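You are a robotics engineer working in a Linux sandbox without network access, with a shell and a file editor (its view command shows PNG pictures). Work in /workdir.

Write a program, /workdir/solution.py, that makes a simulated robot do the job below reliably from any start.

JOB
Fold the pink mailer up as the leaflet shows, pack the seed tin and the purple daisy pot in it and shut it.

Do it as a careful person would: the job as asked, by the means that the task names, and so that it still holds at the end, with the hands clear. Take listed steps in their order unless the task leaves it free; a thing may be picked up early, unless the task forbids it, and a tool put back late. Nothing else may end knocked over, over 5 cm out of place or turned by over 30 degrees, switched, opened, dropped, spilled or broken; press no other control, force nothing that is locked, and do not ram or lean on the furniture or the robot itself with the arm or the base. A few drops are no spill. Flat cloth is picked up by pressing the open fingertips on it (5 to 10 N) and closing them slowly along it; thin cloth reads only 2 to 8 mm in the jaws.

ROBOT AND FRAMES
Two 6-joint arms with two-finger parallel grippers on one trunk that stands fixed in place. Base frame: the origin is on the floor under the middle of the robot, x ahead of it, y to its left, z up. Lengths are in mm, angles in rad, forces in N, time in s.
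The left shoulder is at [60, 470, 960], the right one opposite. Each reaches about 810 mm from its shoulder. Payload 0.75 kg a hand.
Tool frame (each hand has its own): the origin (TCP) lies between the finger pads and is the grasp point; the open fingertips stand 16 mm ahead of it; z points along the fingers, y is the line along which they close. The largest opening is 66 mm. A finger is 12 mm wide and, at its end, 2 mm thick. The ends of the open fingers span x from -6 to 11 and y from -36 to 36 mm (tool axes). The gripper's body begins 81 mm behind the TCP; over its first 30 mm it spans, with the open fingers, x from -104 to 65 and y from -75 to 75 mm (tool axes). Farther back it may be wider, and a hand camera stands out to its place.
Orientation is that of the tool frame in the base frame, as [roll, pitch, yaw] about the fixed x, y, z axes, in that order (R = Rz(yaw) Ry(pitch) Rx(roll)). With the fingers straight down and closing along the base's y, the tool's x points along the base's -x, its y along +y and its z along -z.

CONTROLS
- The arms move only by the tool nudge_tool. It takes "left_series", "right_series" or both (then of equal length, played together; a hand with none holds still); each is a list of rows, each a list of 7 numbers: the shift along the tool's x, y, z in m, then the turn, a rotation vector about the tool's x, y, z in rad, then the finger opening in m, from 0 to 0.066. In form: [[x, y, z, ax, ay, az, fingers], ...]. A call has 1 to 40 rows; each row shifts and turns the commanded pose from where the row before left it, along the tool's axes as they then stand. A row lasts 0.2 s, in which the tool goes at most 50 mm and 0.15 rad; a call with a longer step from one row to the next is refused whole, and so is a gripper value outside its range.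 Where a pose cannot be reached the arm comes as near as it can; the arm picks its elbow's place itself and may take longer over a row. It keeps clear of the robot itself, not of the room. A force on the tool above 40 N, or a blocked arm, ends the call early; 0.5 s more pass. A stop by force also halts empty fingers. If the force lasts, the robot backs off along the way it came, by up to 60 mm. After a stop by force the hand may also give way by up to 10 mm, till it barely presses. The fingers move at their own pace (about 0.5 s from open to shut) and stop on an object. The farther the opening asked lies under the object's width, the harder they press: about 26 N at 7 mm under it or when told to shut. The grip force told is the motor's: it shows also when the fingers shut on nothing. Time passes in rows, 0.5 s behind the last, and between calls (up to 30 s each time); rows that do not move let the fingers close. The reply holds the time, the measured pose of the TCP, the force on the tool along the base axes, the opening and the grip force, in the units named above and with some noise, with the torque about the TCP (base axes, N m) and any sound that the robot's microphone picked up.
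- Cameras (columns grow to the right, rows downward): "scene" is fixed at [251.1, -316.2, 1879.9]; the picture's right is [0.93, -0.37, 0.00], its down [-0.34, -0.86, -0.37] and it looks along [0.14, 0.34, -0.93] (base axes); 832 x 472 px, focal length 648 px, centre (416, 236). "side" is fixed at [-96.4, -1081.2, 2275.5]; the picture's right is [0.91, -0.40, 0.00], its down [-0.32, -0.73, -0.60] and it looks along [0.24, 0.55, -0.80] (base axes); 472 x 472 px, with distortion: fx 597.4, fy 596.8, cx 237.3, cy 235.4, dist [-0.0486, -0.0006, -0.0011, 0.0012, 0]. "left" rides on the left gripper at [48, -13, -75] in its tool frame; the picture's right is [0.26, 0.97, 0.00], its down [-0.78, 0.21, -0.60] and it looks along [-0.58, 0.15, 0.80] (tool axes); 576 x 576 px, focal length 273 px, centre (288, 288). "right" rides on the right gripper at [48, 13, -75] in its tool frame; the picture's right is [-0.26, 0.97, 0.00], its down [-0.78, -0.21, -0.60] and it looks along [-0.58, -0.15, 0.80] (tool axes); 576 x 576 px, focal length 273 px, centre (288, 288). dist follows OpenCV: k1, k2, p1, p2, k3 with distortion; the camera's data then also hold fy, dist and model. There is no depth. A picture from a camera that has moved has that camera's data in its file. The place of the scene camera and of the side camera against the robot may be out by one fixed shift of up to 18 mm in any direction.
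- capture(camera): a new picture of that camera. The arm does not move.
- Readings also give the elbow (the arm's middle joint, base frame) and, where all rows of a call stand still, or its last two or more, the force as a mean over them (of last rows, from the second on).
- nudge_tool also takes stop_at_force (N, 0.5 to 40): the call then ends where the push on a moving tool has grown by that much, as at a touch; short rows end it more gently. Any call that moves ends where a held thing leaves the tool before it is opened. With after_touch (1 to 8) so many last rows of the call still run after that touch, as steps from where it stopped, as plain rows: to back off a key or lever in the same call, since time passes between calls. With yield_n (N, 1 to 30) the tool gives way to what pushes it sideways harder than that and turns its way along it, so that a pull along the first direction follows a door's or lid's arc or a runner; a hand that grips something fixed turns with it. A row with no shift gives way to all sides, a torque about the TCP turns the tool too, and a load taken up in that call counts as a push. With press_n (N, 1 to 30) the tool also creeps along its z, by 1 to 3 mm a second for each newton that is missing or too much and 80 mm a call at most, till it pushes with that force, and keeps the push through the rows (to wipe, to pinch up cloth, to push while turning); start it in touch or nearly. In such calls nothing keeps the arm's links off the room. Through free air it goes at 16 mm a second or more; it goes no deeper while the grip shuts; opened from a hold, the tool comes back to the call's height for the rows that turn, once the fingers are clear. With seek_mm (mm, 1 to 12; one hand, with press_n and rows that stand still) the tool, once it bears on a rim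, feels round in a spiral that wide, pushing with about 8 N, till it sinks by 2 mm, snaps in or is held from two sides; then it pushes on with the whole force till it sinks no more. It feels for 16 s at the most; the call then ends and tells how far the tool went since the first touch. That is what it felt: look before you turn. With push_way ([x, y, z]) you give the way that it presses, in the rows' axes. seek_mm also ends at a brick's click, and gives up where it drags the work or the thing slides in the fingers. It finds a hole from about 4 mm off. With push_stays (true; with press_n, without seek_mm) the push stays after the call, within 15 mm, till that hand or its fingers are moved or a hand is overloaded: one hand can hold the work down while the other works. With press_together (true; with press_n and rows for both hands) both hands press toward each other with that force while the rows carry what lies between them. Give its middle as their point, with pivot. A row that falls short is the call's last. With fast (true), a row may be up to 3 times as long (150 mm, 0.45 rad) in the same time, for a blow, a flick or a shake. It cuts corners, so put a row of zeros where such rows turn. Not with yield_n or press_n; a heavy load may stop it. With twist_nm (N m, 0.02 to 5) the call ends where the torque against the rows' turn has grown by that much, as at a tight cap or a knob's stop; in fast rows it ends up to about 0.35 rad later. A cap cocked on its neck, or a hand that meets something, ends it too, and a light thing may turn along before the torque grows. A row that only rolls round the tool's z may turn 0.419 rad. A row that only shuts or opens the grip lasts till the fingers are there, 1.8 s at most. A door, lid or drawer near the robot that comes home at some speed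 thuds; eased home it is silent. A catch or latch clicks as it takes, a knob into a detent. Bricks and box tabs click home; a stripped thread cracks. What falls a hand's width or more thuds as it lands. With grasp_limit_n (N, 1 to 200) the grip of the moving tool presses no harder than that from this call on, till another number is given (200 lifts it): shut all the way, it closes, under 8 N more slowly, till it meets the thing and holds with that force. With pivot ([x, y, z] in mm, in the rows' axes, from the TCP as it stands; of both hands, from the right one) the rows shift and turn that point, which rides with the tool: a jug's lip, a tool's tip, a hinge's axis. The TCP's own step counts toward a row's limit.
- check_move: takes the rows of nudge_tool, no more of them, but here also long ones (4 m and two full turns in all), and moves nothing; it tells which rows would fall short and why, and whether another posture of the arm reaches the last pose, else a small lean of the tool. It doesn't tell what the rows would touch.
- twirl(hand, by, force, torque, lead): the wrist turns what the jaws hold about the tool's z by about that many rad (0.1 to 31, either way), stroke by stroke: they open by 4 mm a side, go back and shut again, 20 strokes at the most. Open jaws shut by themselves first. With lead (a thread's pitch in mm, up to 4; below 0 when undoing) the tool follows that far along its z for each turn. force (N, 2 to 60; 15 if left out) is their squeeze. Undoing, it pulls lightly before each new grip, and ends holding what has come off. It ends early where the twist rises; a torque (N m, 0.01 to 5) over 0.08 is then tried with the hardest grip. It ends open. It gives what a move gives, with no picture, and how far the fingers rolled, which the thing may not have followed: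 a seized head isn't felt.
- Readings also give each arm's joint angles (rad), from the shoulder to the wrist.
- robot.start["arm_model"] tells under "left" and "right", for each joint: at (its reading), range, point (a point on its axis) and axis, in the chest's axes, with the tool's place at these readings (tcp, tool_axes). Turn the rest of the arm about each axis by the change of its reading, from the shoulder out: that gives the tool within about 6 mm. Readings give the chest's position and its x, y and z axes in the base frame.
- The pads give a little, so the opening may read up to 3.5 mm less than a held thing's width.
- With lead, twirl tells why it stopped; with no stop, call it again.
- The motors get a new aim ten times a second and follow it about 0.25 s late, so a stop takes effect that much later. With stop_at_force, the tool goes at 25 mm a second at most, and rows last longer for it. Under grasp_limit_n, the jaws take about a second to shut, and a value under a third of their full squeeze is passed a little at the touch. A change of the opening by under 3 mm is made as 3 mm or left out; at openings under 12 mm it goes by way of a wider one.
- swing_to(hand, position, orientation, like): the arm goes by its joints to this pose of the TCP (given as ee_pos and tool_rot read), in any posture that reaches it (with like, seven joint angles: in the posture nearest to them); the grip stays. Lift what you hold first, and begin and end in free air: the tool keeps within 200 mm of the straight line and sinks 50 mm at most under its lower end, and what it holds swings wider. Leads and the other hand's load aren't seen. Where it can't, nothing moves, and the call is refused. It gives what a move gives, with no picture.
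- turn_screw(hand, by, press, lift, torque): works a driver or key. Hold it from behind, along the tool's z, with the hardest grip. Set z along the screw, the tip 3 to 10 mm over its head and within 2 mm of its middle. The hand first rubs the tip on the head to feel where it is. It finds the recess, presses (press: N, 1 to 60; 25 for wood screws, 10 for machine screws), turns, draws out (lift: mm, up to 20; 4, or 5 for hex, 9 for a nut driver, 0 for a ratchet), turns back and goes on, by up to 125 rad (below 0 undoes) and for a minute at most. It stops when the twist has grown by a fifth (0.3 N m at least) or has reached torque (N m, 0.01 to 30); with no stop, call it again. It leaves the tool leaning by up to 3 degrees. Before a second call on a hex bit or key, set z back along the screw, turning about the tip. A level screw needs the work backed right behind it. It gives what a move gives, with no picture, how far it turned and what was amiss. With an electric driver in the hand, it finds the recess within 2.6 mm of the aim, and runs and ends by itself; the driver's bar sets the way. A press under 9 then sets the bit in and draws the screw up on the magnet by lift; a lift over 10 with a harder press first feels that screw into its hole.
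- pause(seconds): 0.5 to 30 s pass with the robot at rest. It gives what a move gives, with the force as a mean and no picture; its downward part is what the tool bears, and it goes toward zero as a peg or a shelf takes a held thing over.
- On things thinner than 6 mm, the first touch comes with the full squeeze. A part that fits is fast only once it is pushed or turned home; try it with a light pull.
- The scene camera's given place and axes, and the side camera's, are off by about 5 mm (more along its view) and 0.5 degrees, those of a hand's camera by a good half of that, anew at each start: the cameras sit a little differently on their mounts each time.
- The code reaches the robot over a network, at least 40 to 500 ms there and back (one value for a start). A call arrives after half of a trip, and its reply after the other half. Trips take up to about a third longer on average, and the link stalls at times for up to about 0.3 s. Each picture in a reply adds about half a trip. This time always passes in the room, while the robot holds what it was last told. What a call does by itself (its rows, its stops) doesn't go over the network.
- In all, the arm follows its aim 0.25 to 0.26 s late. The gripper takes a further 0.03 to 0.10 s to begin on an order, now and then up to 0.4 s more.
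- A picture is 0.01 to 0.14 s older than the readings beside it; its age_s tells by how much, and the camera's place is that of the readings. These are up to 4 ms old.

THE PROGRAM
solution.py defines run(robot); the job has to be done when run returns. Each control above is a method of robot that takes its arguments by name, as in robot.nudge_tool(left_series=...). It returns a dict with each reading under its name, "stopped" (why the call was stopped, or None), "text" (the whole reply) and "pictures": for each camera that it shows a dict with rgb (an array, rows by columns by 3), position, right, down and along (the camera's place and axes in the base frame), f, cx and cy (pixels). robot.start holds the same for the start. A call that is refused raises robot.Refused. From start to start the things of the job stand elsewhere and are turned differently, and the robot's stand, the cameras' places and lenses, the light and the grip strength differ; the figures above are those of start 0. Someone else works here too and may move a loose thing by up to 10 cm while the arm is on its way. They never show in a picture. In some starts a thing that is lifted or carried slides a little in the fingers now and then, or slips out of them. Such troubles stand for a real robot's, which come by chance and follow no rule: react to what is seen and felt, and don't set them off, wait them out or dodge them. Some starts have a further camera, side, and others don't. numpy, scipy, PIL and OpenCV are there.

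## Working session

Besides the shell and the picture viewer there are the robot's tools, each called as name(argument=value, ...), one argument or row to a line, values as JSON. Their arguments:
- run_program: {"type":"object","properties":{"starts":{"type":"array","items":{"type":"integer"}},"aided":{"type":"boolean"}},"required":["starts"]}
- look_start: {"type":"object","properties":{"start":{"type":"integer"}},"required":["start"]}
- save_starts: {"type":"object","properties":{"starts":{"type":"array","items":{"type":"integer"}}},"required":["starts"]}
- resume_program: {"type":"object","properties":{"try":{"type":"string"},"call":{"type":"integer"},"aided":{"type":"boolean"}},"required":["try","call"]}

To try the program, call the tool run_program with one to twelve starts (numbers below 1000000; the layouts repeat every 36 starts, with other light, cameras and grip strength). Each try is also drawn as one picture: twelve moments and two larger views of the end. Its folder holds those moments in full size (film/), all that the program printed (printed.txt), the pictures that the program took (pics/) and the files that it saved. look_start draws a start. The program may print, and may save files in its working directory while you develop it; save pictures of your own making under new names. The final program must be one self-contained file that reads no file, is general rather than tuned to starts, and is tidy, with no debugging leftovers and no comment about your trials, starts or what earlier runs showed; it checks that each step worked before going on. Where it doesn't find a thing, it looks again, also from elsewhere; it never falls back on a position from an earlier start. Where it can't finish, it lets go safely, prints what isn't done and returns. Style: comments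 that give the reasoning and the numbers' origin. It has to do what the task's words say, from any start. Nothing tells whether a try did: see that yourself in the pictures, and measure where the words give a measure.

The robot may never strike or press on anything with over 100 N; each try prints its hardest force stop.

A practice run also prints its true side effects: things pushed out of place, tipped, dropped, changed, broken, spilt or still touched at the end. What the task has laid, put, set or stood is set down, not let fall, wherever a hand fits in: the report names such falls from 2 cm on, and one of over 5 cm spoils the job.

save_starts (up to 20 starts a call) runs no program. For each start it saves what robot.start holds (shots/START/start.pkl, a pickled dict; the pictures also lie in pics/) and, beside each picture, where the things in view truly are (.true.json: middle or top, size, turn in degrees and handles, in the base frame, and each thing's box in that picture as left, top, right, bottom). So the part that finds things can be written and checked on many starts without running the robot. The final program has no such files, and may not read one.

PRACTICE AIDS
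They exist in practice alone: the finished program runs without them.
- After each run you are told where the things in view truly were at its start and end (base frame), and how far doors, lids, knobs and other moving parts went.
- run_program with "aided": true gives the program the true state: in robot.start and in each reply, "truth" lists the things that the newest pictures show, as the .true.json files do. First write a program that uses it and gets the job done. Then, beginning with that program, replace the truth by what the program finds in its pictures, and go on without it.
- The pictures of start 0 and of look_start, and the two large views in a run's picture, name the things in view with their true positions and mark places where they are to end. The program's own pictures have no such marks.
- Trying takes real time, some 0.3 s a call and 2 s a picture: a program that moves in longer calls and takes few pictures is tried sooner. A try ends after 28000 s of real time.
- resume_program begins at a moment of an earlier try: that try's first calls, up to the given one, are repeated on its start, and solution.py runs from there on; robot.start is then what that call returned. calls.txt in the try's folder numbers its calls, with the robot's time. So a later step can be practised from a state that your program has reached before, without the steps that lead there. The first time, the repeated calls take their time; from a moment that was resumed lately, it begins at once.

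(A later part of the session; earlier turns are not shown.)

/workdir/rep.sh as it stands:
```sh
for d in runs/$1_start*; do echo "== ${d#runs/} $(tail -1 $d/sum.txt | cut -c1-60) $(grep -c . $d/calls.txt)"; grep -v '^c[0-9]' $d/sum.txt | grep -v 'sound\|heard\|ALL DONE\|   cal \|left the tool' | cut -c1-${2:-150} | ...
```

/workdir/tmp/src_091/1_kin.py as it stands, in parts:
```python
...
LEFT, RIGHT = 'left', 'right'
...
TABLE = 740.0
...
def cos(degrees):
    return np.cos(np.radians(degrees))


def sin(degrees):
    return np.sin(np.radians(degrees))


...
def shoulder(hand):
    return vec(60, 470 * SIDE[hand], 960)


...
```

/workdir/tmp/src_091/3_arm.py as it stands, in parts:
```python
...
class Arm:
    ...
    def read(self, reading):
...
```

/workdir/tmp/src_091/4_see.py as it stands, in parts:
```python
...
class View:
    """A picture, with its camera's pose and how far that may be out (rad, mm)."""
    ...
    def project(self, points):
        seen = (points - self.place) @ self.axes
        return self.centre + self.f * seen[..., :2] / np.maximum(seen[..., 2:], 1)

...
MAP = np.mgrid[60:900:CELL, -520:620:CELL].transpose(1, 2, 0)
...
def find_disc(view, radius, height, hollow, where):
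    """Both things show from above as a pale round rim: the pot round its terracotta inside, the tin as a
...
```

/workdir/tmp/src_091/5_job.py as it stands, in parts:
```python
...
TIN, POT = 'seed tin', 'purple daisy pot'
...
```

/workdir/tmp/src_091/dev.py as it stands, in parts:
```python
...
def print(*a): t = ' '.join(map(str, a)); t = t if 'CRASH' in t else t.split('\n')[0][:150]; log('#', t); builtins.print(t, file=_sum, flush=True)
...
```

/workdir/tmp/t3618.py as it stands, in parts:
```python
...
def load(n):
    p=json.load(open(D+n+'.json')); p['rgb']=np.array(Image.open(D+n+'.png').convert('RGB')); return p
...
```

run_program(
  starts=[450,738,3618,90,522,88,40,50],
  aided=true,
)

```text
start 450: the program ran to its end; ended at 1118 s after 636 calls; force stops 0; side effects: none; picture: runs/091_start450/film.png
truly, at the start (base frame, mm): pink mailer middle [236.0, 3.0, 741.0], turned -98.0 degrees; seed tin middle [274.0, -280.0, 749.0], turned 0.0 degrees; pink mailer inside top [240.0, 3.0, 743.0], turned -98.0 degrees; purple daisy pot middle [469.0, -247.0, 758.0], turned 94.0 degrees; pink mailer back wall middle [322.0, -9.0, 741.0], turned to -0.0 degrees (shut 90.0, open 0.0); pink mailer left back ear middle [336.0, 94.0, 741.0], turned to 0.0 degrees (shut 90.0, open 0.0); pink mailer left outer wall middle [253.0, 118.0, 741.0], turned to -0.0 degrees (shut 90.0, open 0.0); pink mailer left wall top middle [258.0, 154.0, 741.0], turned to 0.0 degrees (shut 90.0, open 0.0); pink mailer lid middle [406.0, -21.0, 741.0], turned to -0.0 degrees (shut 90.0, open 0.0); pink mailer front wall middle [151.0, 16.0, 741.0], turned to 0.0 degrees (shut 90.0, open 0.0); pink mailer left lid wing middle [420.0, 73.0, 741.0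], turned to 0.0 degrees (shut 90.0, open 0.0); pink mailer right back ear middle [306.0, -112.0, 741.0], turned to 0.0 degrees (shut 90.0, open 0.0); pink mailer left front ear middle [167.0, 118.0, 741.0], turned to -0.0 degrees (shut 90.0, open 0.0); pink mailer right outer wall middle [220.0, -111.0, 741.0], turned to -0.0 degrees (shut 90.0, open 0.0); pink mailer left inner wall middle [263.0, 188.0, 741.0], turned to 0.0 degrees (shut 90.0, open 0.0); pink mailer right lid wing middle [392.0, -116.0, 741.0], turned to 0.0 degrees (shut 90.0, open 0.0)
truly, at the end (base frame, mm): pink mailer middle [396.0, 14.0, 741.0], turned -91.0 degrees; seed tin middle [390.0, -4.0, 752.0], turned -12.0 degrees; pink mailer inside top [400.0, 14.0, 743.0], turned -91.0 degrees; purple daisy pot middle [413.0, 42.0, 761.0], turned 97.0 degrees; pink mailer right wall top middle [394.0, -66.0, 806.0], turned to 93.0 degrees (shut 90.0, open 0.0); pink mailer left wall top middle [397.0, 94.0, 806.0], turned to 93.3 degrees (shut 90.0, open 0.0); pink mailer right outer wall middle [394.0, -70.0, 774.0], turned to 89.6 degrees (shut 90.0, open 0.0); pink mailer right lid wing middle [396.0, -57.0, 780.0], turned to 91.8 degrees (shut 90.0, open 0.0); pink mailer right back ear middle [424.0, -67.0, 772.0], turned to 89.5 degrees (shut 90.0, open 0.0); pink mailer left outer wall middle [397.0, 98.0, 774.0], turned to 89.6 degrees (shut 90.0, open 0.0); pink mailer right inner wall middle [394.0, -62.0, 774.0], turned to 86.4 degrees (shut 90.0, open 0.0); pink mailer left lid wing middle [398.0, 85.0, 780.0], turned to 91.9 degrees (shut 90.0, open 0.0); pink mailer left back ear middle [426.0, 94.0, 772.0], turned to 89.5 degrees (shut 90.0, open 0.0); pink mailer left inner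 wall middle [397.0, 90.0, 774.0], turned to 86.1 degrees (shut 90.0, open 0.0); pink mailer left front ear middle [366.0, 95.0, 773.0], turned to 89.5 degrees (shut 90.0, open 0.0); pink mailer lid middle [396.0, 14.0, 804.0], turned to 91.4 degrees (shut 90.0, open 0.0)
truly, parts that move: pink mailer back wall turns from 90 (shut) to 0 (open) degrees: -0 at the start, -0 to 150.1 on the way, 90.2 at the end; pink mailer left back ear turns from 90 (shut) to 0 (open) degrees: 0 at the start, -19.3 to 172 on the way, 89.5 at the end; pink mailer left outer wall turns from 90 (shut) to 0 (open) degrees: -0 at the start, -0 to 90.5 on the way, 89.6 at the end; pink mailer left wall top turns from 90 (shut) to 0 (open) degrees: 0 at the start, 0 to 98.1 on the way, 93.3 at the end; pink mailer lid turns from 90 (shut) to 0 (open) degrees: -0 at the start, -9.3 to 91.4 on the way, 91.4 at the end; pink mailer front wall turns from 90 (shut) to 0 (open) degrees: 0 at the start, 0 to 143.1 on the way, 89.3 at the end; pink mailer left lid wing turns from 90 (shut) to 0 (open) degrees: 0 at the start, -4.3 to 172 on the way, 91.9 at the end; pink mailer right back ear turns from 90 (shut) to 0 (open) degrees: 0 at the start, -30.5 to 172 on the way, 89.5 at the end

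start 738: the program ran to its end; ended at 1360 s after 645 calls; force stops 0; side effects: none; picture: runs/091_start738/film.png
truly, at the start (base frame, mm): pink mailer middle [236.0, 3.0, 741.0], turned -98.0 degrees; seed tin middle [274.0, -280.0, 749.0], turned 0.0 degrees; pink mailer inside top [240.0, 3.0, 743.0], turned -98.0 degrees; purple daisy pot middle [469.0, -247.0, 758.0], turned 94.0 degrees; pink mailer back wall middle [322.0, -9.0, 741.0], turned to -0.0 degrees (shut 90.0, open 0.0); pink mailer left back ear middle [336.0, 94.0, 741.0], turned to 0.0 degrees (shut 90.0, open 0.0); pink mailer right back ear middle [306.0, -112.0, 741.0], turned to 0.0 degrees (shut 90.0, open 0.0); pink mailer lid middle [406.0, -21.0, 741.0], turned to -0.0 degrees (shut 90.0, open 0.0); pink mailer left outer wall middle [253.0, 118.0, 741.0], turned to -0.0 degrees (shut 90.0, open 0.0); pink mailer right outer wall middle [220.0, -111.0, 741.0], turned to -0.0 degrees (shut 90.0, open 0.0); pink mailer front wall middle [151.0, 16.0, 741.0], turned to 0.0 degrees (shut 90.0, open 0.0); pink mailer left lid wing middle [420.0, 73.0, 741.0], turned to 0.0 degrees (shut 90.0, open 0.0); pink mailer left wall top middle [258.0, 154.0, 741.0], turned to 0.0 degrees (shut 90.0, open 0.0); pink mailer right lid wing middle [392.0, -116.0, 741.0], turned to 0.0 degrees (shut 90.0, open 0.0); pink mailer right wall top middle [214.0, -147.0, 741.0], turned to 0.0 degrees (shut 90.0, open 0.0); pink mailer left front ear middle [167.0, 118.0, 741.0], turned to -0.0 degrees (shut 90.0, open 0.0)
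truly, at the end (base frame, mm): pink mailer middle [395.0, 18.0, 741.0], turned -92.0 degrees; seed tin middle [391.0, 1.0, 752.0], turned -23.0 degrees; pink mailer inside top [399.0, 18.0, 743.0], turned -92.0 degrees; purple daisy pot middle [414.0, 45.0, 761.0], turned 96.0 degrees; pink mailer right wall top middle [392.0, -62.0, 806.0], turned to 93.3 degrees (shut 90.0, open 0.0); pink mailer left wall top middle [397.0, 98.0, 806.0], turned to 93.1 degrees (shut 90.0, open 0.0); pink mailer right outer wall middle [392.0, -66.0, 774.0], turned to 89.6 degrees (shut 90.0, open 0.0); pink mailer left outer wall middle [397.0, 101.0, 774.0], turned to 89.6 degrees (shut 90.0, open 0.0); pink mailer right back ear middle [422.0, -63.0, 772.0], turned to 89.5 degrees (shut 90.0, open 0.0); pink mailer right lid wing middle [394.0, -53.0, 780.0], turned to 93.2 degrees (shut 90.0, open 0.0); pink mailer right inner wall middle [392.0, -58.0, 774.0], turned to 86.1 degrees (shut 90.0, open 0.0); pink mailer left lid wing middle [398.0, 88.0, 780.0], turned to 94.6 degrees (shut 90.0, open 0.0); pink mailer left inner wall middle [397.0, 94.0, 774.0], turned to 86.3 degrees (shut 90.0, open 0.0); pink mailer left back ear middle [427.0, 97.0, 772.0], turned to 89.5 degrees (shut 90.0, open 0.0); pink mailer right front ear middle [362.0, -61.0, 773.0], turned to 89.7 degrees (shut 90.0, open 0.0); pink mailer left front ear middle [367.0, 99.0, 773.0], turned to 89.6 degrees (shut 90.0, open 0.0)
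truly, parts that move: pink mailer back wall turns from 90 (shut) to 0 (open) degrees: -0 at the start, -0 to 151.1 on the way, 90.2 at the end; pink mailer left back ear turns from 90 (shut) to 0 (open) degrees: 0 at the start, -20.2 to 172 on the way, 89.5 at the end; pink mailer right back ear turns from 90 (shut) to 0 (open) degrees: 0 at the start, -34.2 to 172 on the way, 89.5 at the end; pink mailer lid turns from 90 (shut) to 0 (open) degrees: -0 at the start, -9.4 to 91.5 on the way, 91.5 at the end; pink mailer left outer wall turns from 90 (shut) to 0 (open) degrees: -0 at the start, -0 to 90.6 on the way, 89.6 at the end; pink mailer right outer wall turns from 90 (shut) to 0 (open) degrees: -0 at the start, -0.1 to 90.5 on the way, 89.6 at the end; pink mailer front wall turns from 90 (shut) to 0 (open) degrees: 0 at the start, 0 to 143.3 on the way, 89.3 at the end; pink mailer left lid wing turns from 90 (shut) to 0 (open) degrees: 0 at the start, -3.8 to 172 on the way, 94.6 at the end

start 3618: the program ran to its end; ended at 1170 s after 648 calls; force stops 0; side effects: none; picture: runs/091_start3618/film.png
truly, at the start (base frame, mm): pink mailer middle [236.0, 3.0, 741.0], turned -98.0 degrees; seed tin middle [274.0, -280.0, 749.0], turned 0.0 degrees; pink mailer inside top [240.0, 3.0, 743.0], turned -98.0 degrees; purple daisy pot middle [469.0, -247.0, 758.0], turned 94.0 degrees; pink mailer back wall middle [322.0, -9.0, 741.0], turned to -0.0 degrees (shut 90.0, open 0.0); pink mailer left back ear middle [336.0, 94.0, 741.0], turned to 0.0 degrees (shut 90.0, open 0.0); pink mailer lid middle [406.0, -21.0, 741.0], turned to -0.0 degrees (shut 90.0, open 0.0); pink mailer left lid wing middle [420.0, 73.0, 741.0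], turned to 0.0 degrees (shut 90.0, open 0.0); pink mailer left outer wall middle [253.0, 118.0, 741.0], turned to -0.0 degrees (shut 90.0, open 0.0); pink mailer right back ear middle [306.0, -112.0, 741.0], turned to 0.0 degrees (shut 90.0, open 0.0); pink mailer right lid wing middle [392.0, -116.0, 741.0], turned to 0.0 degrees (shut 90.0, open 0.0); pink mailer tuck flap middle [486.0, -33.0, 741.0], turned to -0.0 degrees (shut 90.0, open 0.0); pink mailer left wall top middle [258.0, 154.0, 741.0], turned to 0.0 degrees (shut 90.0, open 0.0); pink mailer left inner wall middle [263.0, 188.0, 741.0], turned to 0.0 degrees (shut 90.0, open 0.0); pink mailer right outer wall middle [220.0, -111.0, 741.0], turned to -0.0 degrees (shut 90.0, open 0.0); pink mailer front wall middle [151.0, 16.0, 741.0], turned to 0.0 degrees (shut 90.0, open 0.0)
truly, at the end (base frame, mm): pink mailer middle [393.0, 13.0, 741.0], turned -92.0 degrees; seed tin middle [386.0, -6.0, 752.0], turned -23.0 degrees; pink mailer inside top [397.0, 13.0, 743.0], turned -92.0 degrees; purple daisy pot middle [411.0, 39.0, 761.0], turned 95.0 degrees; pink mailer right wall top middle [390.0, -67.0, 806.0], turned to 93.4 degrees (shut 90.0, open 0.0); pink mailer left wall top middle [396.0, 93.0, 806.0], turned to 92.8 degrees (shut 90.0, open 0.0); pink mailer right outer wall middle [390.0, -70.0, 774.0], turned to 89.6 degrees (shut 90.0, open 0.0); pink mailer left outer wall middle [396.0, 97.0, 774.0], turned to 89.6 degrees (shut 90.0, open 0.0); pink mailer right back ear middle [419.0, -68.0, 772.0], turned to 89.5 degrees (shut 90.0, open 0.0); pink mailer right lid wing middle [392.0, -57.0, 780.0], turned to 93.0 degrees (shut 90.0, open 0.0); pink mailer left lid wing middle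 [397.0, 84.0, 780.0], turned to 91.8 degrees (shut 90.0, open 0.0); pink mailer right inner wall middle [390.0, -63.0, 774.0], turned to 86.0 degrees (shut 90.0, open 0.0); pink mailer left inner wall middle [396.0, 90.0, 774.0], turned to 86.5 degrees (shut 90.0, open 0.0); pink mailer left back ear middle [425.0, 92.0, 772.0], turned to 90.0 degrees (shut 90.0, open 0.0); pink mailer left front ear middle [365.0, 94.0, 773.0], turned to 89.9 degrees (shut 90.0, open 0.0); pink mailer right front ear middle [359.0, -66.0, 773.0], turned to 89.5 degrees (shut 90.0, open 0.0)
truly, parts that move: pink mailer back wall turns from 90 (shut) to 0 (open) degrees: -0 at the start, -0 to 149.6 on the way, 91.2 at the end; pink mailer left back ear turns from 90 (shut) to 0 (open) degrees: 0 at the start, -17.6 to 172 on the way, 90 at the end; pink mailer lid turns from 90 (shut) to 0 (open) degrees: -0 at the start, -9.3 to 91.4 on the way, 91.4 at the end; pink mailer left lid wing turns from 90 (shut) to 0 (open) degrees: 0 at the start, -4.1 to 172 on the way, 91.8 at the end; pink mailer left outer wall turns from 90 (shut) to 0 (open) degrees: -0 at the start, -0.4 to 90.8 on the way, 89.6 at the end; pink mailer right back ear turns from 90 (shut) to 0 (open) degrees: 0 at the start, -29.4 to 172 on the way, 89.5 at the end; pink mailer right lid wing turns from 90 (shut) to 0 (open) degrees: 0 at the start, 0 to 172 on the way, 93 at the end; pink mailer tuck flap turns from 90 (shut) to 0 (open) degrees: -0 at the start, -0.3 to 114.5 on the way, 88.2 at the end

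start 90: the program ran to its end; ended at 1218 s after 650 calls; force stops 0; side effects: none; picture: runs/091_start90/film.png
truly, at the start (base frame, mm): pink mailer middle [236.0, 3.0, 741.0], turned -98.0 degrees; seed tin middle [274.0, -280.0, 749.0], turned 0.0 degrees; pink mailer inside top [240.0, 3.0, 743.0], turned -98.0 degrees; purple daisy pot middle [469.0, -247.0, 758.0], turned 94.0 degrees; pink mailer back wall middle [322.0, -9.0, 741.0], turned to -0.0 degrees (shut 90.0, open 0.0); pink mailer left back ear middle [336.0, 94.0, 741.0], turned to 0.0 degrees (shut 90.0, open 0.0); pink mailer lid middle [406.0, -21.0, 741.0], turned to -0.0 degrees (shut 90.0, open 0.0); pink mailer left lid wing middle [420.0, 73.0, 741.0], turned to 0.0 degrees (shut 90.0, open 0.0); pink mailer left outer wall middle [253.0, 118.0, 741.0], turned to -0.0 degrees (shut 90.0, open 0.0); pink mailer right back ear middle [306.0, -112.0, 741.0], turned to 0.0 degrees (shut 90.0, open 0.0); pink mailer tuck flap middle [486.0, -33.0, 741.0], turned to -0.0 degrees (shut 90.0, open 0.0); pink mailer right lid wing middle [392.0, -116.0, 741.0], turned to 0.0 degrees (shut 90.0, open 0.0); pink mailer left wall top middle [258.0, 154.0, 741.0], turned to 0.0 degrees (shut 90.0, open 0.0); pink mailer left inner wall middle [263.0, 188.0, 741.0], turned to 0.0 degrees (shut 90.0, open 0.0); pink mailer right outer wall middle [220.0, -111.0, 741.0], turned to -0.0 degrees (shut 90.0, open 0.0); pink mailer front wall middle [151.0, 16.0, 741.0], turned to 0.0 degrees (shut 90.0, open 0.0)
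truly, at the end (base frame, mm): pink mailer middle [394.0, 9.0, 741.0], turned -92.0 degrees; seed tin middle [388.0, -8.0, 752.0], turned -22.0 degrees; pink mailer inside top [398.0, 9.0, 743.0], turned -92.0 degrees; purple daisy pot middle [416.0, 38.0, 761.0], turned 95.0 degrees; pink mailer right wall top middle [391.0, -71.0, 806.0], turned to 92.6 degrees (shut 90.0, open 0.0); pink mailer left wall top middle [396.0, 89.0, 806.0], turned to 93.0 degrees (shut 90.0, open 0.0); pink mailer right outer wall middle [391.0, -74.0, 774.0], turned to 89.6 degrees (shut 90.0, open 0.0); pink mailer right back ear middle [421.0, -72.0, 772.0], turned to 89.5 degrees (shut 90.0, open 0.0); pink mailer right lid wing middle [393.0, -62.0, 780.0], turned to 92.1 degrees (shut 90.0, open 0.0); pink mailer left outer wall middle [396.0, 93.0, 774.0], turned to 89.6 degrees (shut 90.0, open 0.0); pink mailer right inner wall middle [391.0, -67.0, 774.0], turned to 86.7 degrees (shut 90.0, open 0.0); pink mailer left lid wing middle [397.0, 80.0, 780.0], turned to 92.4 degrees (shut 90.0, open 0.0); pink mailer left inner wall middle [396.0, 86.0, 774.0], turned to 86.4 degrees (shut 90.0, open 0.0); pink mailer left back ear middle [425.0, 88.0, 772.0], turned to 90.0 degrees (shut 90.0, open 0.0); pink mailer right front ear middle [361.0, -70.0, 773.0], turned to 89.5 degrees (shut 90.0, open 0.0); pink mailer left front ear middle [365.0, 90.0, 773.0], turned to 89.6 degrees (shut 90.0, open 0.0)
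truly, parts that move: pink mailer back wall turns from 90 (shut) to 0 (open) degrees: -0 at the start, -0 to 148.7 on the way, 90.4 at the end; pink mailer left back ear turns from 90 (shut) to 0 (open) degrees: 0 at the start, -15.9 to 172 on the way, 90 at the end; pink mailer lid turns from 90 (shut) to 0 (open) degrees: -0 at the start, -9.1 to 91.4 on the way, 91.3 at the end; pink mailer left lid wing turns from 90 (shut) to 0 (open) degrees: 0 at the start, -4.5 to 172 on the way, 92.4 at the end; pink mailer left outer wall turns from 90 (shut) to 0 (open) degrees: -0 at the start, -0 to 90.5 on the way, 89.6 at the end; pink mailer right back ear turns from 90 (shut) to 0 (open) degrees: 0 at the start, -26.7 to 172 on the way, 89.5 at the end; pink mailer tuck flap turns from 90 (shut) to 0 (open) degrees: -0 at the start, -0.2 to 118.8 on the way, 88.3 at the end; pink mailer right lid wing turns from 90 (shut) to 0 (open) degrees: 0 at the start, 0 to 172 on the way, 92.1 at the end

start 522: the program ran to its end; ended at 1307 s after 634 calls; force stops 0; side effects: none; picture: runs/091_start522/film.png
truly, at the start (base frame, mm): pink mailer middle [236.0, 3.0, 741.0], turned -98.0 degrees; seed tin middle [274.0, -280.0, 749.0], turned 0.0 degrees; pink mailer inside top [240.0, 3.0, 743.0], turned -98.0 degrees; purple daisy pot middle [469.0, -247.0, 758.0], turned 94.0 degrees; pink mailer back wall middle [322.0, -9.0, 741.0], turned to -0.0 degrees (shut 90.0, open 0.0); pink mailer left back ear middle [336.0, 94.0, 741.0], turned to 0.0 degrees (shut 90.0, open 0.0); pink mailer right back ear middle [306.0, -112.0, 741.0], turned to 0.0 degrees (shut 90.0, open 0.0); pink mailer lid middle [406.0, -21.0, 741.0], turned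 to -0.0 degrees (shut 90.0, open 0.0); pink mailer left outer wall middle [253.0, 118.0, 741.0], turned to -0.0 degrees (shut 90.0, open 0.0); pink mailer right outer wall middle [220.0, -111.0, 741.0], turned to -0.0 degrees (shut 90.0, open 0.0); pink mailer front wall middle [151.0, 16.0, 741.0], turned to 0.0 degrees (shut 90.0, open 0.0); pink mailer left lid wing middle [420.0, 73.0, 741.0], turned to 0.0 degrees (shut 90.0, open 0.0); pink mailer right lid wing middle [392.0, -116.0, 741.0], turned to 0.0 degrees (shut 90.0, open 0.0); pink mailer left wall top middle [258.0, 154.0, 741.0], turned to 0.0 degrees (shut 90.0, open 0.0); pink mailer right wall top middle [214.0, -147.0, 741.0], turned to 0.0 degrees (shut 90.0, open 0.0); pink mailer left front ear middle [167.0, 118.0, 741.0], turned to -0.0 degrees (shut 90.0, open 0.0)
truly, at the end (base frame, mm): pink mailer middle [393.0, 16.0, 741.0], turned -90.0 degrees; seed tin middle [390.0, -4.0, 752.0], turned -20.0 degrees; pink mailer inside top [397.0, 16.0, 743.0], turned -90.0 degrees; purple daisy pot middle [413.0, 41.0, 761.0], turned 98.0 degrees; pink mailer right wall top middle [393.0, -65.0, 806.0], turned to 92.9 degrees (shut 90.0, open 0.0); pink mailer left wall top middle [393.0, 96.0, 806.0], turned to 92.9 degrees (shut 90.0, open 0.0); pink mailer right outer wall middle [393.0, -68.0, 774.0], turned to 89.6 degrees (shut 90.0, open 0.0); pink mailer right back ear middle [422.0, -65.0, 772.0], turned to 89.5 degrees (shut 90.0, open 0.0); pink mailer right lid wing middle [394.0, -55.0, 780.0], turned to 93.4 degrees (shut 90.0, open 0.0); pink mailer right inner wall middle [393.0, -61.0, 774.0], turned to 86.5 degrees (shut 90.0, open 0.0); pink mailer left outer wall middle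 [393.0, 99.0, 774.0], turned to 89.6 degrees (shut 90.0, open 0.0); pink mailer left lid wing middle [395.0, 86.0, 780.0], turned to 93.4 degrees (shut 90.0, open 0.0); pink mailer left back ear middle [423.0, 95.0, 772.0], turned to 90.0 degrees (shut 90.0, open 0.0); pink mailer left inner wall middle [393.0, 92.0, 774.0], turned to 86.5 degrees (shut 90.0, open 0.0); pink mailer lid middle [393.0, 16.0, 804.0], turned to 91.4 degrees (shut 90.0, open 0.0); tea towel middle [483.0, 396.0, 758.0], its own corners [[476.0, 409.0, 741.0], [430.0, 304.0, 745.0], [438.0, 311.0, 754.0], [591.0, 472.0, 741.0]], 30% lying open
truly, parts that move: pink mailer back wall turns from 90 (shut) to 0 (open) degrees: -0 at the start, -0 to 146.4 on the way, 90.3 at the end; pink mailer left back ear turns from 90 (shut) to 0 (open) degrees: 0 at the start, -13.5 to 172 on the way, 90 at the end; pink mailer right back ear turns from 90 (shut) to 0 (open) degrees: 0 at the start, -20.6 to 172 on the way, 89.5 at the end; pink mailer lid turns from 90 (shut) to 0 (open) degrees: -0 at the start, -10 to 91.4 on the way, 91.4 at the end; pink mailer left outer wall turns from 90 (shut) to 0 (open) degrees: -0 at the start, -0 to 90.5 on the way, 89.6 at the end; pink mailer right outer wall turns from 90 (shut) to 0 (open) degrees: -0 at the start, -6.1 to 90.5 on the way, 89.6 at the end; pink mailer front wall turns from 90 (shut) to 0 (open) degrees: 0 at the start, 0 to 142.6 on the way, 89.2 at the end; pink mailer left lid wing turns from 90 (shut) to 0 (open) degrees: 0 at the start, -4.7 to 172 on the way, 93.4 at the end

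start 88: the program ran to its end; ended at 1349 s after 625 calls; force stops 0; side effects: none; picture: runs/091_start88/film.png
truly, at the start (base frame, mm): pink mailer middle [243.0, 57.0, 741.0], turned -102.0 degrees; seed tin middle [280.0, -279.0, 749.0], turned 53.0 degrees; pink mailer inside top [247.0, 56.0, 743.0], turned -102.0 degrees; purple daisy pot middle [309.0, -193.0, 758.0], turned 173.0 degrees; pink mailer back wall middle [328.0, 39.0, 741.0], turned to -0.0 degrees (shut 90.0, open 0.0); pink mailer left back ear middle [347.0, 141.0, 741.0], turned to 0.0 degrees (shut 90.0, open 0.0); pink mailer lid middle [411.0, 22.0, 741.0], turned to -0.0 degrees (shut 90.0, open 0.0); pink mailer left lid wing middle [430.0, 116.0, 741.0], turned to 0.0 degrees (shut 90.0, open 0.0); pink mailer left outer wall middle [267.0, 170.0, 741.0], turned to -0.0 degrees (shut 90.0, open 0.0); pink mailer right back ear middle [305.0, -62.0, 741.0], turned to 0.0 degrees (shut 90.0, open 0.0); pink mailer left wall top middle [274.0, 206.0, 741.0], turned to 0.0 degrees (shut 90.0, open 0.0); pink mailer right lid wing middle [392.0, -72.0, 741.0], turned to 0.0 degrees (shut 90.0, open 0.0); pink mailer tuck flap middle [490.0, 6.0, 741.0], turned to -0.0 degrees (shut 90.0, open 0.0); pink mailer left inner wall middle [281.0, 240.0, 741.0], turned to 0.0 degrees (shut 90.0, open 0.0); pink mailer right outer wall middle [220.0, -57.0, 741.0], turned to -0.0 degrees (shut 90.0, open 0.0); pink mailer front wall middle [159.0, 74.0, 741.0], turned to 0.0 degrees (shut 90.0, open 0.0)
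truly, at the end (base frame, mm): pink mailer middle [377.0, 16.0, 741.0], turned -93.0 degrees; seed tin middle [376.0, -1.0, 752.0], turned 40.0 degrees; pink mailer inside top [381.0, 16.0, 743.0], turned -93.0 degrees; purple daisy pot middle [398.0, 42.0, 761.0], turned 170.0 degrees; pink mailer right wall top middle [373.0, -64.0, 806.0], turned to 90.4 degrees (shut 90.0, open 0.0); pink mailer left wall top middle [382.0, 96.0, 806.0], turned to 93.2 degrees (shut 90.0, open 0.0); pink mailer right outer wall middle [372.0, -68.0, 774.0], turned to 89.6 degrees (shut 90.0, open 0.0); pink mailer right back ear middle [402.0, -66.0, 772.0], turned to 90.0 degrees (shut 90.0, open 0.0); pink mailer left outer wall middle [382.0, 99.0, 774.0], turned to 89.6 degrees (shut 90.0, open 0.0); pink mailer right lid wing middle [374.0, -54.0, 780.0], turned to 94.3 degrees (shut 90.0, open 0.0); pink mailer right inner wall middle [373.0, -60.0, 774.0], turned to 88.9 degrees (shut 90.0, open 0.0); pink mailer left lid wing middle [383.0, 86.0, 780.0], turned to 93.7 degrees (shut 90.0, open 0.0); pink mailer left inner wall middle [382.0, 92.0, 774.0], turned to 86.1 degrees (shut 90.0, open 0.0); pink mailer left back ear middle [411.0, 94.0, 772.0], turned to 89.5 degrees (shut 90.0, open 0.0); pink mailer left front ear middle [351.0, 98.0, 773.0], turned to 89.6 degrees (shut 90.0, open 0.0); pink mailer lid middle [377.0, 16.0, 804.0], turned to 91.4 degrees (shut 90.0, open 0.0)
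truly, parts that move: pink mailer back wall turns from 90 (shut) to 0 (open) degrees: -0 at the start, -0 to 149.4 on the way, 91.2 at the end; pink mailer left back ear turns from 90 (shut) to 0 (open) degrees: 0 at the start, -16.3 to 172 on the way, 89.5 at the end; pink mailer lid turns from 90 (shut) to 0 (open) degrees: -0 at the start, -9.6 to 91.4 on the way, 91.4 at the end; pink mailer left lid wing turns from 90 (shut) to 0 (open) degrees: 0 at the start, -3.5 to 172 on the way, 93.7 at the end; pink mailer left outer wall turns from 90 (shut) to 0 (open) degrees: -0 at the start, -0.2 to 90.5 on the way, 89.6 at the end; pink mailer right back ear turns from 90 (shut) to 0 (open) degrees: 0 at the start, -28 to 172 on the way, 90 at the end; pink mailer left wall top turns from 90 (shut) to 0 (open) degrees: 0 at the start, 0 to 96.6 on the way, 93.2 at the end; pink mailer right lid wing turns from 90 (shut) to 0 (open) degrees: 0 at the start, -0.2 to 172 on the way, 94.3 at the end

start 40: the program ran to its end; ended at 1306 s after 644 calls; force stops 0; side effects: none; picture: runs/091_start40/film.png
truly, at the start (base frame, mm): pink mailer middle [324.0, 155.0, 741.0], turned -97.0 degrees; seed tin middle [366.0, -113.0, 749.0], turned -155.0 degrees; pink mailer inside top [328.0, 155.0, 743.0], turned -97.0 degrees; purple daisy pot middle [537.0, -58.0, 758.0], turned -86.0 degrees; pink mailer right inner wall middle [301.0, -30.0, 742.0], turned to -0.0 degrees (shut 90.0, open 0.0); pink mailer right wall top middle [305.0, 5.0, 742.0], turned to -0.0 degrees (shut 90.0, open 0.0); pink mailer right outer wall middle [310.0, 40.0, 742.0], turned to -0.0 degrees (shut 90.0, open 0.0); pink mailer right back ear middle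 [396.0, 42.0, 742.0], turned to 0.0 degrees (shut 90.0, open 0.0); pink mailer right lid wing middle [482.0, 39.0, 742.0], turned to 0.0 degrees (shut 90.0, open 0.0); pink mailer right front ear middle [227.0, 63.0, 741.0], turned to -0.0 degrees (shut 90.0, open 0.0); pink mailer back wall middle [410.0, 145.0, 741.0], turned to 0.0 degrees (shut 90.0, open 0.0); pink mailer front wall middle [238.0, 166.0, 741.0], turned to 0.0 degrees (shut 90.0, open 0.0); pink mailer left outer wall middle [338.0, 271.0, 741.0], turned to -0.0 degrees (shut 90.0, open 0.0); pink mailer left front ear middle [252.0, 269.0, 742.0], turned to 0.0 degrees (shut 90.0, open 0.0); pink mailer lid middle [494.0, 134.0, 742.0], turned to 0.0 degrees (shut 90.0, open 0.0); pink mailer left back ear middle [421.0, 248.0, 741.0], turned to 0.0 degrees (shut 90.0, open 0.0)
truly, at the end (base frame, mm): pink mailer middle [391.0, 16.0, 741.0], turned -92.0 degrees; seed tin middle [385.0, 1.0, 752.0], turned -177.0 degrees; pink mailer inside top [395.0, 16.0, 743.0], turned -92.0 degrees; purple daisy pot middle [410.0, 46.0, 761.0], turned -81.0 degrees; pink mailer right wall top middle [388.0, -64.0, 806.0], turned to 93.5 degrees (shut 90.0, open 0.0); pink mailer left wall top middle [393.0, 96.0, 807.0], turned to 87.7 degrees (shut 90.0, open 0.0); pink mailer right outer wall middle [388.0, -67.0, 774.0], turned to 89.6 degrees (shut 90.0, open 0.0); pink mailer left outer wall middle [393.0, 99.0, 774.0], turned to 89.6 degrees (shut 90.0, open 0.0); pink mailer right back ear middle [417.0, -65.0, 772.0], turned to 89.5 degrees (shut 90.0, open 0.0); pink mailer right lid wing middle [390.0, -54.0, 780.0], turned to 93.8 degrees (shut 90.0, open 0.0); pink mailer right inner wall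 middle [388.0, -60.0, 774.0], turned to 85.9 degrees (shut 90.0, open 0.0); pink mailer left lid wing middle [394.0, 86.0, 780.0], turned to 94.3 degrees (shut 90.0, open 0.0); pink mailer left inner wall middle [393.0, 92.0, 775.0], turned to 91.7 degrees (shut 90.0, open 0.0); pink mailer left back ear middle [423.0, 95.0, 772.0], turned to 89.6 degrees (shut 90.0, open 0.0); pink mailer right front ear middle [357.0, -63.0, 773.0], turned to 89.5 degrees (shut 90.0, open 0.0); pink mailer left front ear middle [363.0, 97.0, 773.0], turned to 89.9 degrees (shut 90.0, open 0.0)
truly, parts that move: pink mailer right inner wall turns from 90 (shut) to 0 (open) degrees: -0 at the start, -0 to 109.7 on the way, 85.9 at the end; pink mailer right wall top turns from 90 (shut) to 0 (open) degrees: -0 at the start, -0 to 99.1 on the way, 93.5 at the end; pink mailer right outer wall turns from 90 (shut) to 0 (open) degrees: -0 at the start, -0.1 to 90.4 on the way, 89.6 at the end; pink mailer right back ear turns from 90 (shut) to 0 (open) degrees: 0 at the start, -28.8 to 172 on the way, 89.5 at the end; pink mailer right lid wing turns from 90 (shut) to 0 (open) degrees: 0 at the start, 0 to 172 on the way, 93.8 at the end; pink mailer right front ear turns from 90 (shut) to 0 (open) degrees: -0 at the start, -14.1 to 172 on the way, 89.5 at the end; pink mailer back wall turns from 90 (shut) to 0 (open) degrees: 0 at the start, 0 to 149.6 on the way, 90.3 at the end; pink mailer front wall turns from 90 (shut) to 0 (open) degrees: 0 at the start, 0 to 144.5 on the way, 89.2 at the end

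start 50: the program ran to its end; ended at 1245 s after 660 calls; force stops 0; side effects: none; picture: runs/091_start50/film.png
truly, at the start (base frame, mm): pink mailer middle [328.0, 94.0, 741.0], turned -126.0 degrees; seed tin middle [320.0, -174.0, 749.0], turned 6.0 degrees; pink mailer inside top [331.0, 91.0, 743.0], turned -126.0 degrees; purple daisy pot middle [490.0, -187.0, 758.0], turned 74.0 degrees; pink mailer front wall middle [258.0, 144.0, 741.0], turned to 0.0 degrees (shut 90.0, open 0.0); pink mailer left front ear middle [320.0, 228.0, 741.0], turned to -0.0 degrees (shut 90.0, open 0.0); pink mailer left outer wall middle [396.0, 188.0, 741.0], turned to -0.0 degrees (shut 90.0, open 0.0); pink mailer left wall top middle [417.0, 217.0, 741.0], turned to 0.0 degrees (shut 90.0, open 0.0); pink mailer back wall middle [398.0, 43.0, 741.0], turned to -0.0 degrees (shut 90.0, open 0.0); pink mailer left back ear middle [458.0, 128.0, 741.0], turned to 0.0 degrees (shut 90.0, open 0.0); pink mailer left inner wall middle [438.0, 245.0, 741.0], turned to 0.0 degrees (shut 90.0, open 0.0); pink mailer right front ear middle [198.0, 60.0, 741.0], turned to -0.0 degrees (shut 90.0, open 0.0); pink mailer right back ear middle [336.0, -40.0, 741.0], turned to 0.0 degrees (shut 90.0, open 0.0); pink mailer right outer wall middle [260.0, 0.0, 741.0], turned to -0.0 degrees (shut 90.0, open 0.0); pink mailer right lid wing middle [410.0, -85.0, 741.0], turned to 0.0 degrees (shut 90.0, open 0.0); pink mailer right inner wall middle [218.0, -58.0, 741.0], turned to 0.0 degrees (shut 90.0, open 0.0)
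truly, at the end (base frame, mm): pink mailer middle [384.0, 2.0, 741.0], turned -94.0 degrees; seed tin middle [377.0, -14.0, 752.0], turned -7.0 degrees; pink mailer inside top [388.0, 1.0, 743.0], turned -94.0 degrees; purple daisy pot middle [402.0, 31.0, 761.0], turned 81.0 degrees; pink mailer right wall top middle [377.0, -78.0, 806.0], turned to 92.9 degrees (shut 90.0, open 0.0); pink mailer left wall top middle [390.0, 82.0, 806.0], turned to 92.9 degrees (shut 90.0, open 0.0); pink mailer right outer wall middle [377.0, -82.0, 774.0], turned to 89.6 degrees (shut 90.0, open 0.0); pink mailer left outer wall middle [390.0, 85.0, 774.0], turned to 89.6 degrees (shut 90.0, open 0.0); pink mailer right back ear middle [407.0, -80.0, 772.0], turned to 90.0 degrees (shut 90.0, open 0.0); pink mailer right lid wing middle [379.0, -70.0, 780.0], turned to 91.8 degrees (shut 90.0, open 0.0); pink mailer left lid wing middle [390.0, 72.0, 780.0], turned to 92.4 degrees (shut 90.0, open 0.0); pink mailer right inner wall middle [378.0, -75.0, 774.0], turned to 86.5 degrees (shut 90.0, open 0.0); pink mailer left inner wall middle [389.0, 78.0, 774.0], turned to 86.5 degrees (shut 90.0, open 0.0); pink mailer left back ear middle [419.0, 79.0, 772.0], turned to 90.0 degrees (shut 90.0, open 0.0); pink mailer left front ear middle [359.0, 84.0, 773.0], turned to 90.0 degrees (shut 90.0, open 0.0); pink mailer right front ear middle [347.0, -76.0, 773.0], turned to 90.0 degrees (shut 90.0, open 0.0)
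truly, parts that move: pink mailer front wall turns from 90 (shut) to 0 (open) degrees: 0 at the start, 0 to 142.8 on the way, 89.2 at the end; pink mailer left front ear turns from 90 (shut) to 0 (open) degrees: -0 at the start, -10 to 172 on the way, 90 at the end; pink mailer left outer wall turns from 90 (shut) to 0 (open) degrees: -0 at the start, -0 to 90.7 on the way, 89.6 at the end; pink mailer left wall top turns from 90 (shut) to 0 (open) degrees: 0 at the start, 0 to 94 on the way, 92.9 at the end; pink mailer back wall turns from 90 (shut) to 0 (open) degrees: -0 at the start, -0 to 149.6 on the way, 90.2 at the end; pink mailer left back ear turns from 90 (shut) to 0 (open) degrees: 0 at the start, -17.5 to 172 on the way, 90 at the end; pink mailer left inner wall turns from 90 (shut) to 0 (open) degrees: 0 at the start, 0 to 109.3 on the way, 86.5 at the end; pink mailer right front ear turns from 90 (shut) to 0 (open) degrees: -0 at the start, -10.6 to 172 on the way, 90 at the end
```

```bash
cd /workdir; sh rep.sh 091; grep -n 'side wall\|click' runs/091_start40/sum.txt | cut -c1-200; grep -n 'side wall\|click' runs/091_start88/sum.txt | cut -c1-200
```

```text
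== 091_start3618 ALL DONE [392] MB 648
   L 435  err [ 1.  -4.8  0.2] LT+4 LI-4 RO-3 RFE+4 0.2s 
== 091_start40 ALL DONE [396] MB 644
   >> 559 right hand out of reach, approached as far as the arm can: row 8 (row 8: the arm can't take that pose from this posture; short by 7.0 mm and
   BRANCH 559 stand_by.travel [ 0.3  0.2  1.9  1.   1.1 -1.8] [ 0.6  0.2  2.2  0.4 -0.  -0.6]
== 091_start450 ALL DONE [395] MB 636
   MOVED 426 seed tin [ 517.6 -290.4] [406.  -30.8] [ 516.6 -290.5]
   MOVED 446 seed tin [ 517.6 -290.4] [413.  -29.8] [ 516.6 -290.5]
== 091_start50 ALL DONE [395] MB 660
== 091_start522 ALL DONE [394] MB 634
   >> 517 left hand out of reach, approached as far as the arm can: row 15 (row 15: the arm can't take that pose from this posture; short by 9.0 mm an
   BRANCH 517 grip.travel [ 0.4  0.5  1.6 -1.8 -1.1  1.3] [ 0.3  0.3  1.8 -0.1  0.  -0.6]
== 091_start738 ALL DONE [400] MB 645
== 091_start88 ALL DONE [393] MB 625
   L 429  err [-1.2  2.4 -0.5] LT+4 LI-5 RO-16 RT+4 RI-4 0.4s 
== 091_start90 ALL DONE [393] MB 650
   MOVED 435 seed tin [ 520.5 -286.5] [415.5 -14.5] [ 517.3 -289.5]
   MOVED 456 seed tin [ 520.5 -286.5] [417.2 -18.6] [ 517.3 -289.5]
16:   >> 400 heard: click, click
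17:c406 fold the left side wall [396  21  -1] front=90 back=88 LO=90 LT=81 LI=98 LFE=90 LW=2
18:c406 latch the left side wall [396  21  -1]
20:   >> 444 heard: click, click
21:c450 fold the right side wall [395  22  -2] RO=90 RT=82 RI=97 RBE=90
22:c450 latch the right side wall [395  22  -2]
16:   >> 379 heard: click, click
17:c385 fold the left side wall [393  19  -1] front=90 back=88 LO=90 LT=80 LI=99 LFE=90 LBE=90 LW=2 RFE=95
18:c385 latch the left side wall [393  19  -1]
20:   >> 423 heard: click, click
22:c429 fold the right side wall [390  19  -1] RO=90 RT=81 RI=98 RFE=90 RBE=90
23:c429 latch the right side wall [390  19  -1]
```

```bash
cd /workdir; awk '/-- fold the left side wall/,/-- lean the lid/' runs/091_start40/out.txt | cut -c1-210; grep -n 'LT=\|LI=' runs/091_start40/out.txt | tail -12 | cut -c1-210
```

```text
-- fold the left side wall
365 look.release |l [-19 21 92] e[1 -1 2] F[-1 1 -4] w45.5
369 LOOK [394.3  22.4  -1.2] front=70 | err [ 0.2 -0.5  0.3] LFE+4 RFE+3 RBE+4 0.3s 
371 hold_front.travel |r [-71 -58 83] e[2 0 1] F[-4 -5 1] w50.0
372 swing_lid.hold_front |r [-70 -41 44] e[-1 -1 0] F[-3 -5 3] w50.0
373 swing_lid.hold_front |r [-52 -39 47] e[3 1 1] F[-4 -5 2] w8.0 box(5,-1,0,t0) front=83
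374 hold_front.pinch |r [-52 -39 47] e[3 1 0] F[-3 -3 2] w1.8 box(3,-1,1,t0) front=89
375 swing_lid.hold_front |r [-52 -39 47] e[3 1 0] F[2 3 15] w1.8 box(4,-1,-0,t0)
377 LOOK [397.9  20.7  -1.2] front=89 | err [-0.2 -0.8  0.1] LFE+4 RFE+3 RBE+4 0.3s 
378 grip.travel |l [75 151 128] e[-1 0 -2] F[-7 1 3] w44.4
379 swing_lid.grip |l [75 100 110] e[-4 0 0] F[-5 3 3] w44.4
380 grip.pinch |l [78 99 110] e[0 -1 0] F[-4 2 2] w1.8
381 stand_back.swing_lid |l [61 100 112] e[0 0 0] F[-7 2 2] w1.8 back=86 LW=-3
382 swing_lid.back_off |l [61 100 112] e[0 0 0] F[-1 1 -1] w44.8 LW=2
383 swing_lid.back_off |l [65 152 133] e[0 1 0] F[6 -2 -5] w44.8
386 LOOK [397.8  21.3  -1.2] back=86 lid=1 LW=2 | err [-0.2  0.1 -0.2] LFE+3 RFE+3 RBE+4 0.4s 
387 fold_side.travel |l [5 239 37] e[-1 -1 2] F[-3 2 3]
388 fold_side |l [4 231 14] e[-2 -1 0] F[-5 2 3]
391 fold_side |r [-58 -49 53] e[0 -2 0] F[4 6 -4] w1.8 box(-4,-5,1,t7) RO=6
392 fold_side |l [10 199 26] e[4 6 1] F[-1 3 -5] box(-2,-8,0,t7) LO=4 LT=2 LI=2
393 fold_side |l [8 182 50] e[2 3 0] F[0 2 -4] |r [-55 -39 46] e[3 0 0] F[-3 -5 16] w1.8 box(-1,-2,-1,t0) LO=26 LT=11 LI=10 RO=1
394 LOOK [396.7  19.6  -1.9] LO=27 LT=10 LI=9 | err [-0.3  0.6 -0.1] LFE+3 RFE+3 RBE+4 0.2s 
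395 fold_side |l [8 92 85] e[2 3 -2] F[-4 4 2] LO=87 LT=5 LI=4
396 fold_side |l [14 56 65] e[8 2 3] F[-4 6 4] w43.0 LO=91 LT=92 LI=10
397 fold_side |l [11 44 23] e[5 0 4] F[-4 5 6] w40.6 LT=96 LI=50 LFE=96
398 fold_side |l [9 77 21] e[3 0 0] F[8 -9 -3] w8.8 LT=70 LI=110 LFE=90 LBE=90
399 fold_side |l [8 82 21] e[2 1 0] F[5 -7 -4] w8.8 front=90
#    >> 400 heard: click, click
400 fold_side |l [2 84 6] e[-4 3 -10] F[4 -5 12] w9.1 box(-1,2,1,t0) LT=81 LI=99
401 fold_side |l [2 83 5] e[0 0 1] F[1 -1 12] w8.8 box(-1,2,1,t0) back=88
402 fold_side |l [2 84 5] e[0 1 1] F[-2 3 1] w23.8 box(-1,2,1,t0)
403 fold_side.back_off |l [-17 82 105] e[3 -1 3] F[1 0 -4] w23.8 box(-1,2,1,t0)
406 LOOK [395.4  21.1  -0.7] LO=89 LT=85 LI=94 back=88 | err [-0.5 -0.1 -0.2] LT+4 LI-4 RFE+3 RBE+4 0.4s 
# c406 fold the left side wall [396  21  -1] front=90 back=88 LO=90 LT=81 LI=98 LFE=90 LW=2
-- latch the left side wall
# c406 latch the left side wall [396  21  -1]
-- lean the lid back
293:393 fold_side |l [8 182 50] e[2 3 0] F[0 2 -4] |r [-55 -39 46] e[3 0 0] F[-3 -5 16] w1.8 box(-1,-2,-1,t0) LO=26 LT=11 LI=10 RO=1
294:394 LOOK [396.7  19.6  -1.9] LO=27 LT=10 LI=9 | err [-0.3  0.6 -0.1] LFE+3 RFE+3 RBE+4 0.2s 
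295:395 fold_side |l [8 92 85] e[2 3 -2] F[-4 4 2] LO=87 LT=5 LI=4
296:396 fold_side |l [14 56 65] e[8 2 3] F[-4 6 4] w43.0 LO=91 LT=92 LI=10
297:397 fold_side |l [11 44 23] e[5 0 4] F[-4 5 6] w40.6 LT=96 LI=50 LFE=96
298:398 fold_side |l [9 77 21] e[3 0 0] F[8 -9 -3] w8.8 LT=70 LI=110 LFE=90 LBE=90
301:400 fold_side |l [2 84 6] e[-4 3 -10] F[4 -5 12] w9.1 box(-1,2,1,t0) LT=81 LI=99
305:406 LOOK [395.4  21.1  -0.7] LO=89 LT=85 LI=94 back=88 | err [-0.5 -0.1 -0.2] LT+4 LI-4 RFE+3 RBE+4 0.4s 
306:# c406 fold the left side wall [396  21  -1] front=90 back=88 LO=90 LT=81 LI=98 LFE=90 LW=2
418:550 press.bear_down |l [-6 76 67] e[-1 0 0] F[-2 0 21] w17.1 box(1,-6,1,t0) LT=86 LI=95
423:556 bend_wing |r [42 -85 119] e[-2 -1 -2] F[4 5 -6] w5.9 LT=88 LI=92 RW=51
429:# c563 bend the right lid wing [395  22  -2] LT=88 LI=92 RW=47
```

```bash
cd /workdir; ls runs/091_start450/ | grep look04 | tr '\n' ' '; grep -n '^42[0-9]\|^44[4-9]\|THING' runs/091_start450/out.txt | cut -c1-170 | tail -30; cat > tmp/fp.py <<'EOF'
import pickle,sys
exec(open('/workdir/src/1_kin.py').read()+open('/workdir/src/2_model.py').read()+open('/workdir/src/3_arm.py').read()+open('/workdir/src/4_see.py').read()+open('/workdir/src/5_job.py').read())
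tiles=[]
for f in sys.argv[1:]:
    d=pickle.load(open(f,'rb')); bare=pickle.load(open(f.rsplit('/',1)[0]+'/map.pkl','rb'))['bare']
    on_table = cv2.blur(bare.astype(np.float32), (33, 33)) > 0.45
    in_reach = np.linalg.norm(MAP - shoulder(RIGHT)[:2], axis=2) < 810
    for c,p in d['pics'].items():
        rgb=cv2.imdecode(p['png'],1); v=View(dict(rgb=rgb,f=p['f'],cx=p['cx'],cy=p['cy']),p['axes'],p['place'],p['slack'])
        pl,sh=find_disc(v,25,18,False,on_table&in_reach); print(f,c,pl,round(sh,2))
        if pl is not None and np.linalg.norm(pl-d['things'][TIN]['centre'][:2])>20:
            im=rgb[...,::-1].copy(); ring=np.array([(pl[0]+25*cos(a),pl[1]+25*sin(a),TABLE+18) for a in range(0,360,20)])
            px=v.project(ring)
            for q in px: cv2.circle(im,tuple(np.round(q).astype(int)),1,(0,255,0),-1)
            cx,cy=np.round(px.mean(0)).astype(int); im=cv2.copyMakeBorder(im,120,120,120,120,0)[cy:cy+240,cx:cx+240]; tiles.append(cv2.resize(im,None,fx=2,fy=2))
if tiles: cv2.imwrite('/workdir/tmp/a1.png',np.hstack(tiles))
EOF
python3 tmp/fp.py runs/091_start450/look0426.pkl runs/091_start450/look0446.pkl runs/091_start90/look0435.pkl
```

```text
look0403.pkl look0412.pkl look0419.pkl look0426.pkl look0434.pkl look0446.pkl look0451.pkl look0453.pkl look0455.pkl look0460.pkl look0470.pkl look0485.pkl look0487.pkl look0490.pkl look0493.pkl 47:52 THING seed tin [ 271.9 -278.1] err [0.2 1.1]
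50:54 THING purple daisy pot [ 467.7 -245.3] err [1.  1.1]
53:56 THING purple daisy pot [ 468.  -245.5] err [1.3 0.9]
55:61 THING purple daisy pot [ 467.5 -246.5] err [ 0.8 -0.1]
65:77 THING purple daisy pot [ 592.5 -308.5] err [-0.1 -1. ]
68:79 THING seed tin [ 271.8 -278.4] err [0.2 0.9]
70:82 THING seed tin [ 271.2 -280.1] err [-0.4 -0.8]
80:94 THING seed tin [ 517.6 -290.4] err [1.  0.1]
313:420 hold_front.travel |l [-59 58 83] e[-1 0 -2] F[-3 3 2] w29.7
314:421 fold_side.hold_front |l [-56 41 45] e[-2 1 -1] F[-3 4 1] w29.7
315:422 fold_side.hold_front |l [-56 39 45] e[-1 -1 -1] F[2 -3 -1] w7.5
316:423 hold_front.pinch |l [-56 39 45] e[-2 -1 -1] F[1 -1 0] w1.8 box(-2,1,1,t0)
317:424 fold_side.hold_front |l [-57 40 45] e[-2 0 -1] F[2 -3 11] w1.8 box(-3,1,-0,t0)
318:426 LOOK [394.2  18.4  -0.1] front=89 | err [ 0.3 -0.6  0.6] LT+3 LI-3 RFE-3 0.3s 
320:427 fold_side.travel |r [7 -239 34] e[1 1 -1] F[-3 -1 2]
321:428 fold_side |r [7 -233 13] e[1 -1 -1] F[-3 -1 3]
336:446 LOOK [398.1  19.1  -0.2] RO=89 RT=85 RI=94 back=89 | err [-0.  -0.4  0.1] LT+3 LI-3 RT+3 RI-4 0.4s 
344:447 look.release |l [-60 56 83] e[0 -1 -2] F[5 -5 -4] w35.7
346:453 THING seed tin None
348:455 THING seed tin [ 517.5 -290.3] err [0.9 0.1]
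350:460 THING seed tin [ 517.  -290.5] err [ 0.4 -0. ]
368:487 THING purple daisy pot None
370:490 THING purple daisy pot [ 593.  -308.3] err [ 0.4 -0.8]
372:493 THING purple daisy pot [ 592.5 -308.5] err [-0.1 -1. ]
runs/091_start450/look0426.pkl scene [405.36363636 -32.72727273] 0.62
runs/091_start450/look0426.pkl right [ 551.66666667 -183.        ] 0.53
runs/091_start450/look0446.pkl scene [413.125 -29.875] 0.61
runs/091_start450/look0446.pkl right [ 550. -189.] 0.52
runs/091_start90/look0435.pkl scene [415.6 -14.8] 0.72
runs/091_start90/look0435.pkl right [ 550.5 -186. ] 0.67
```

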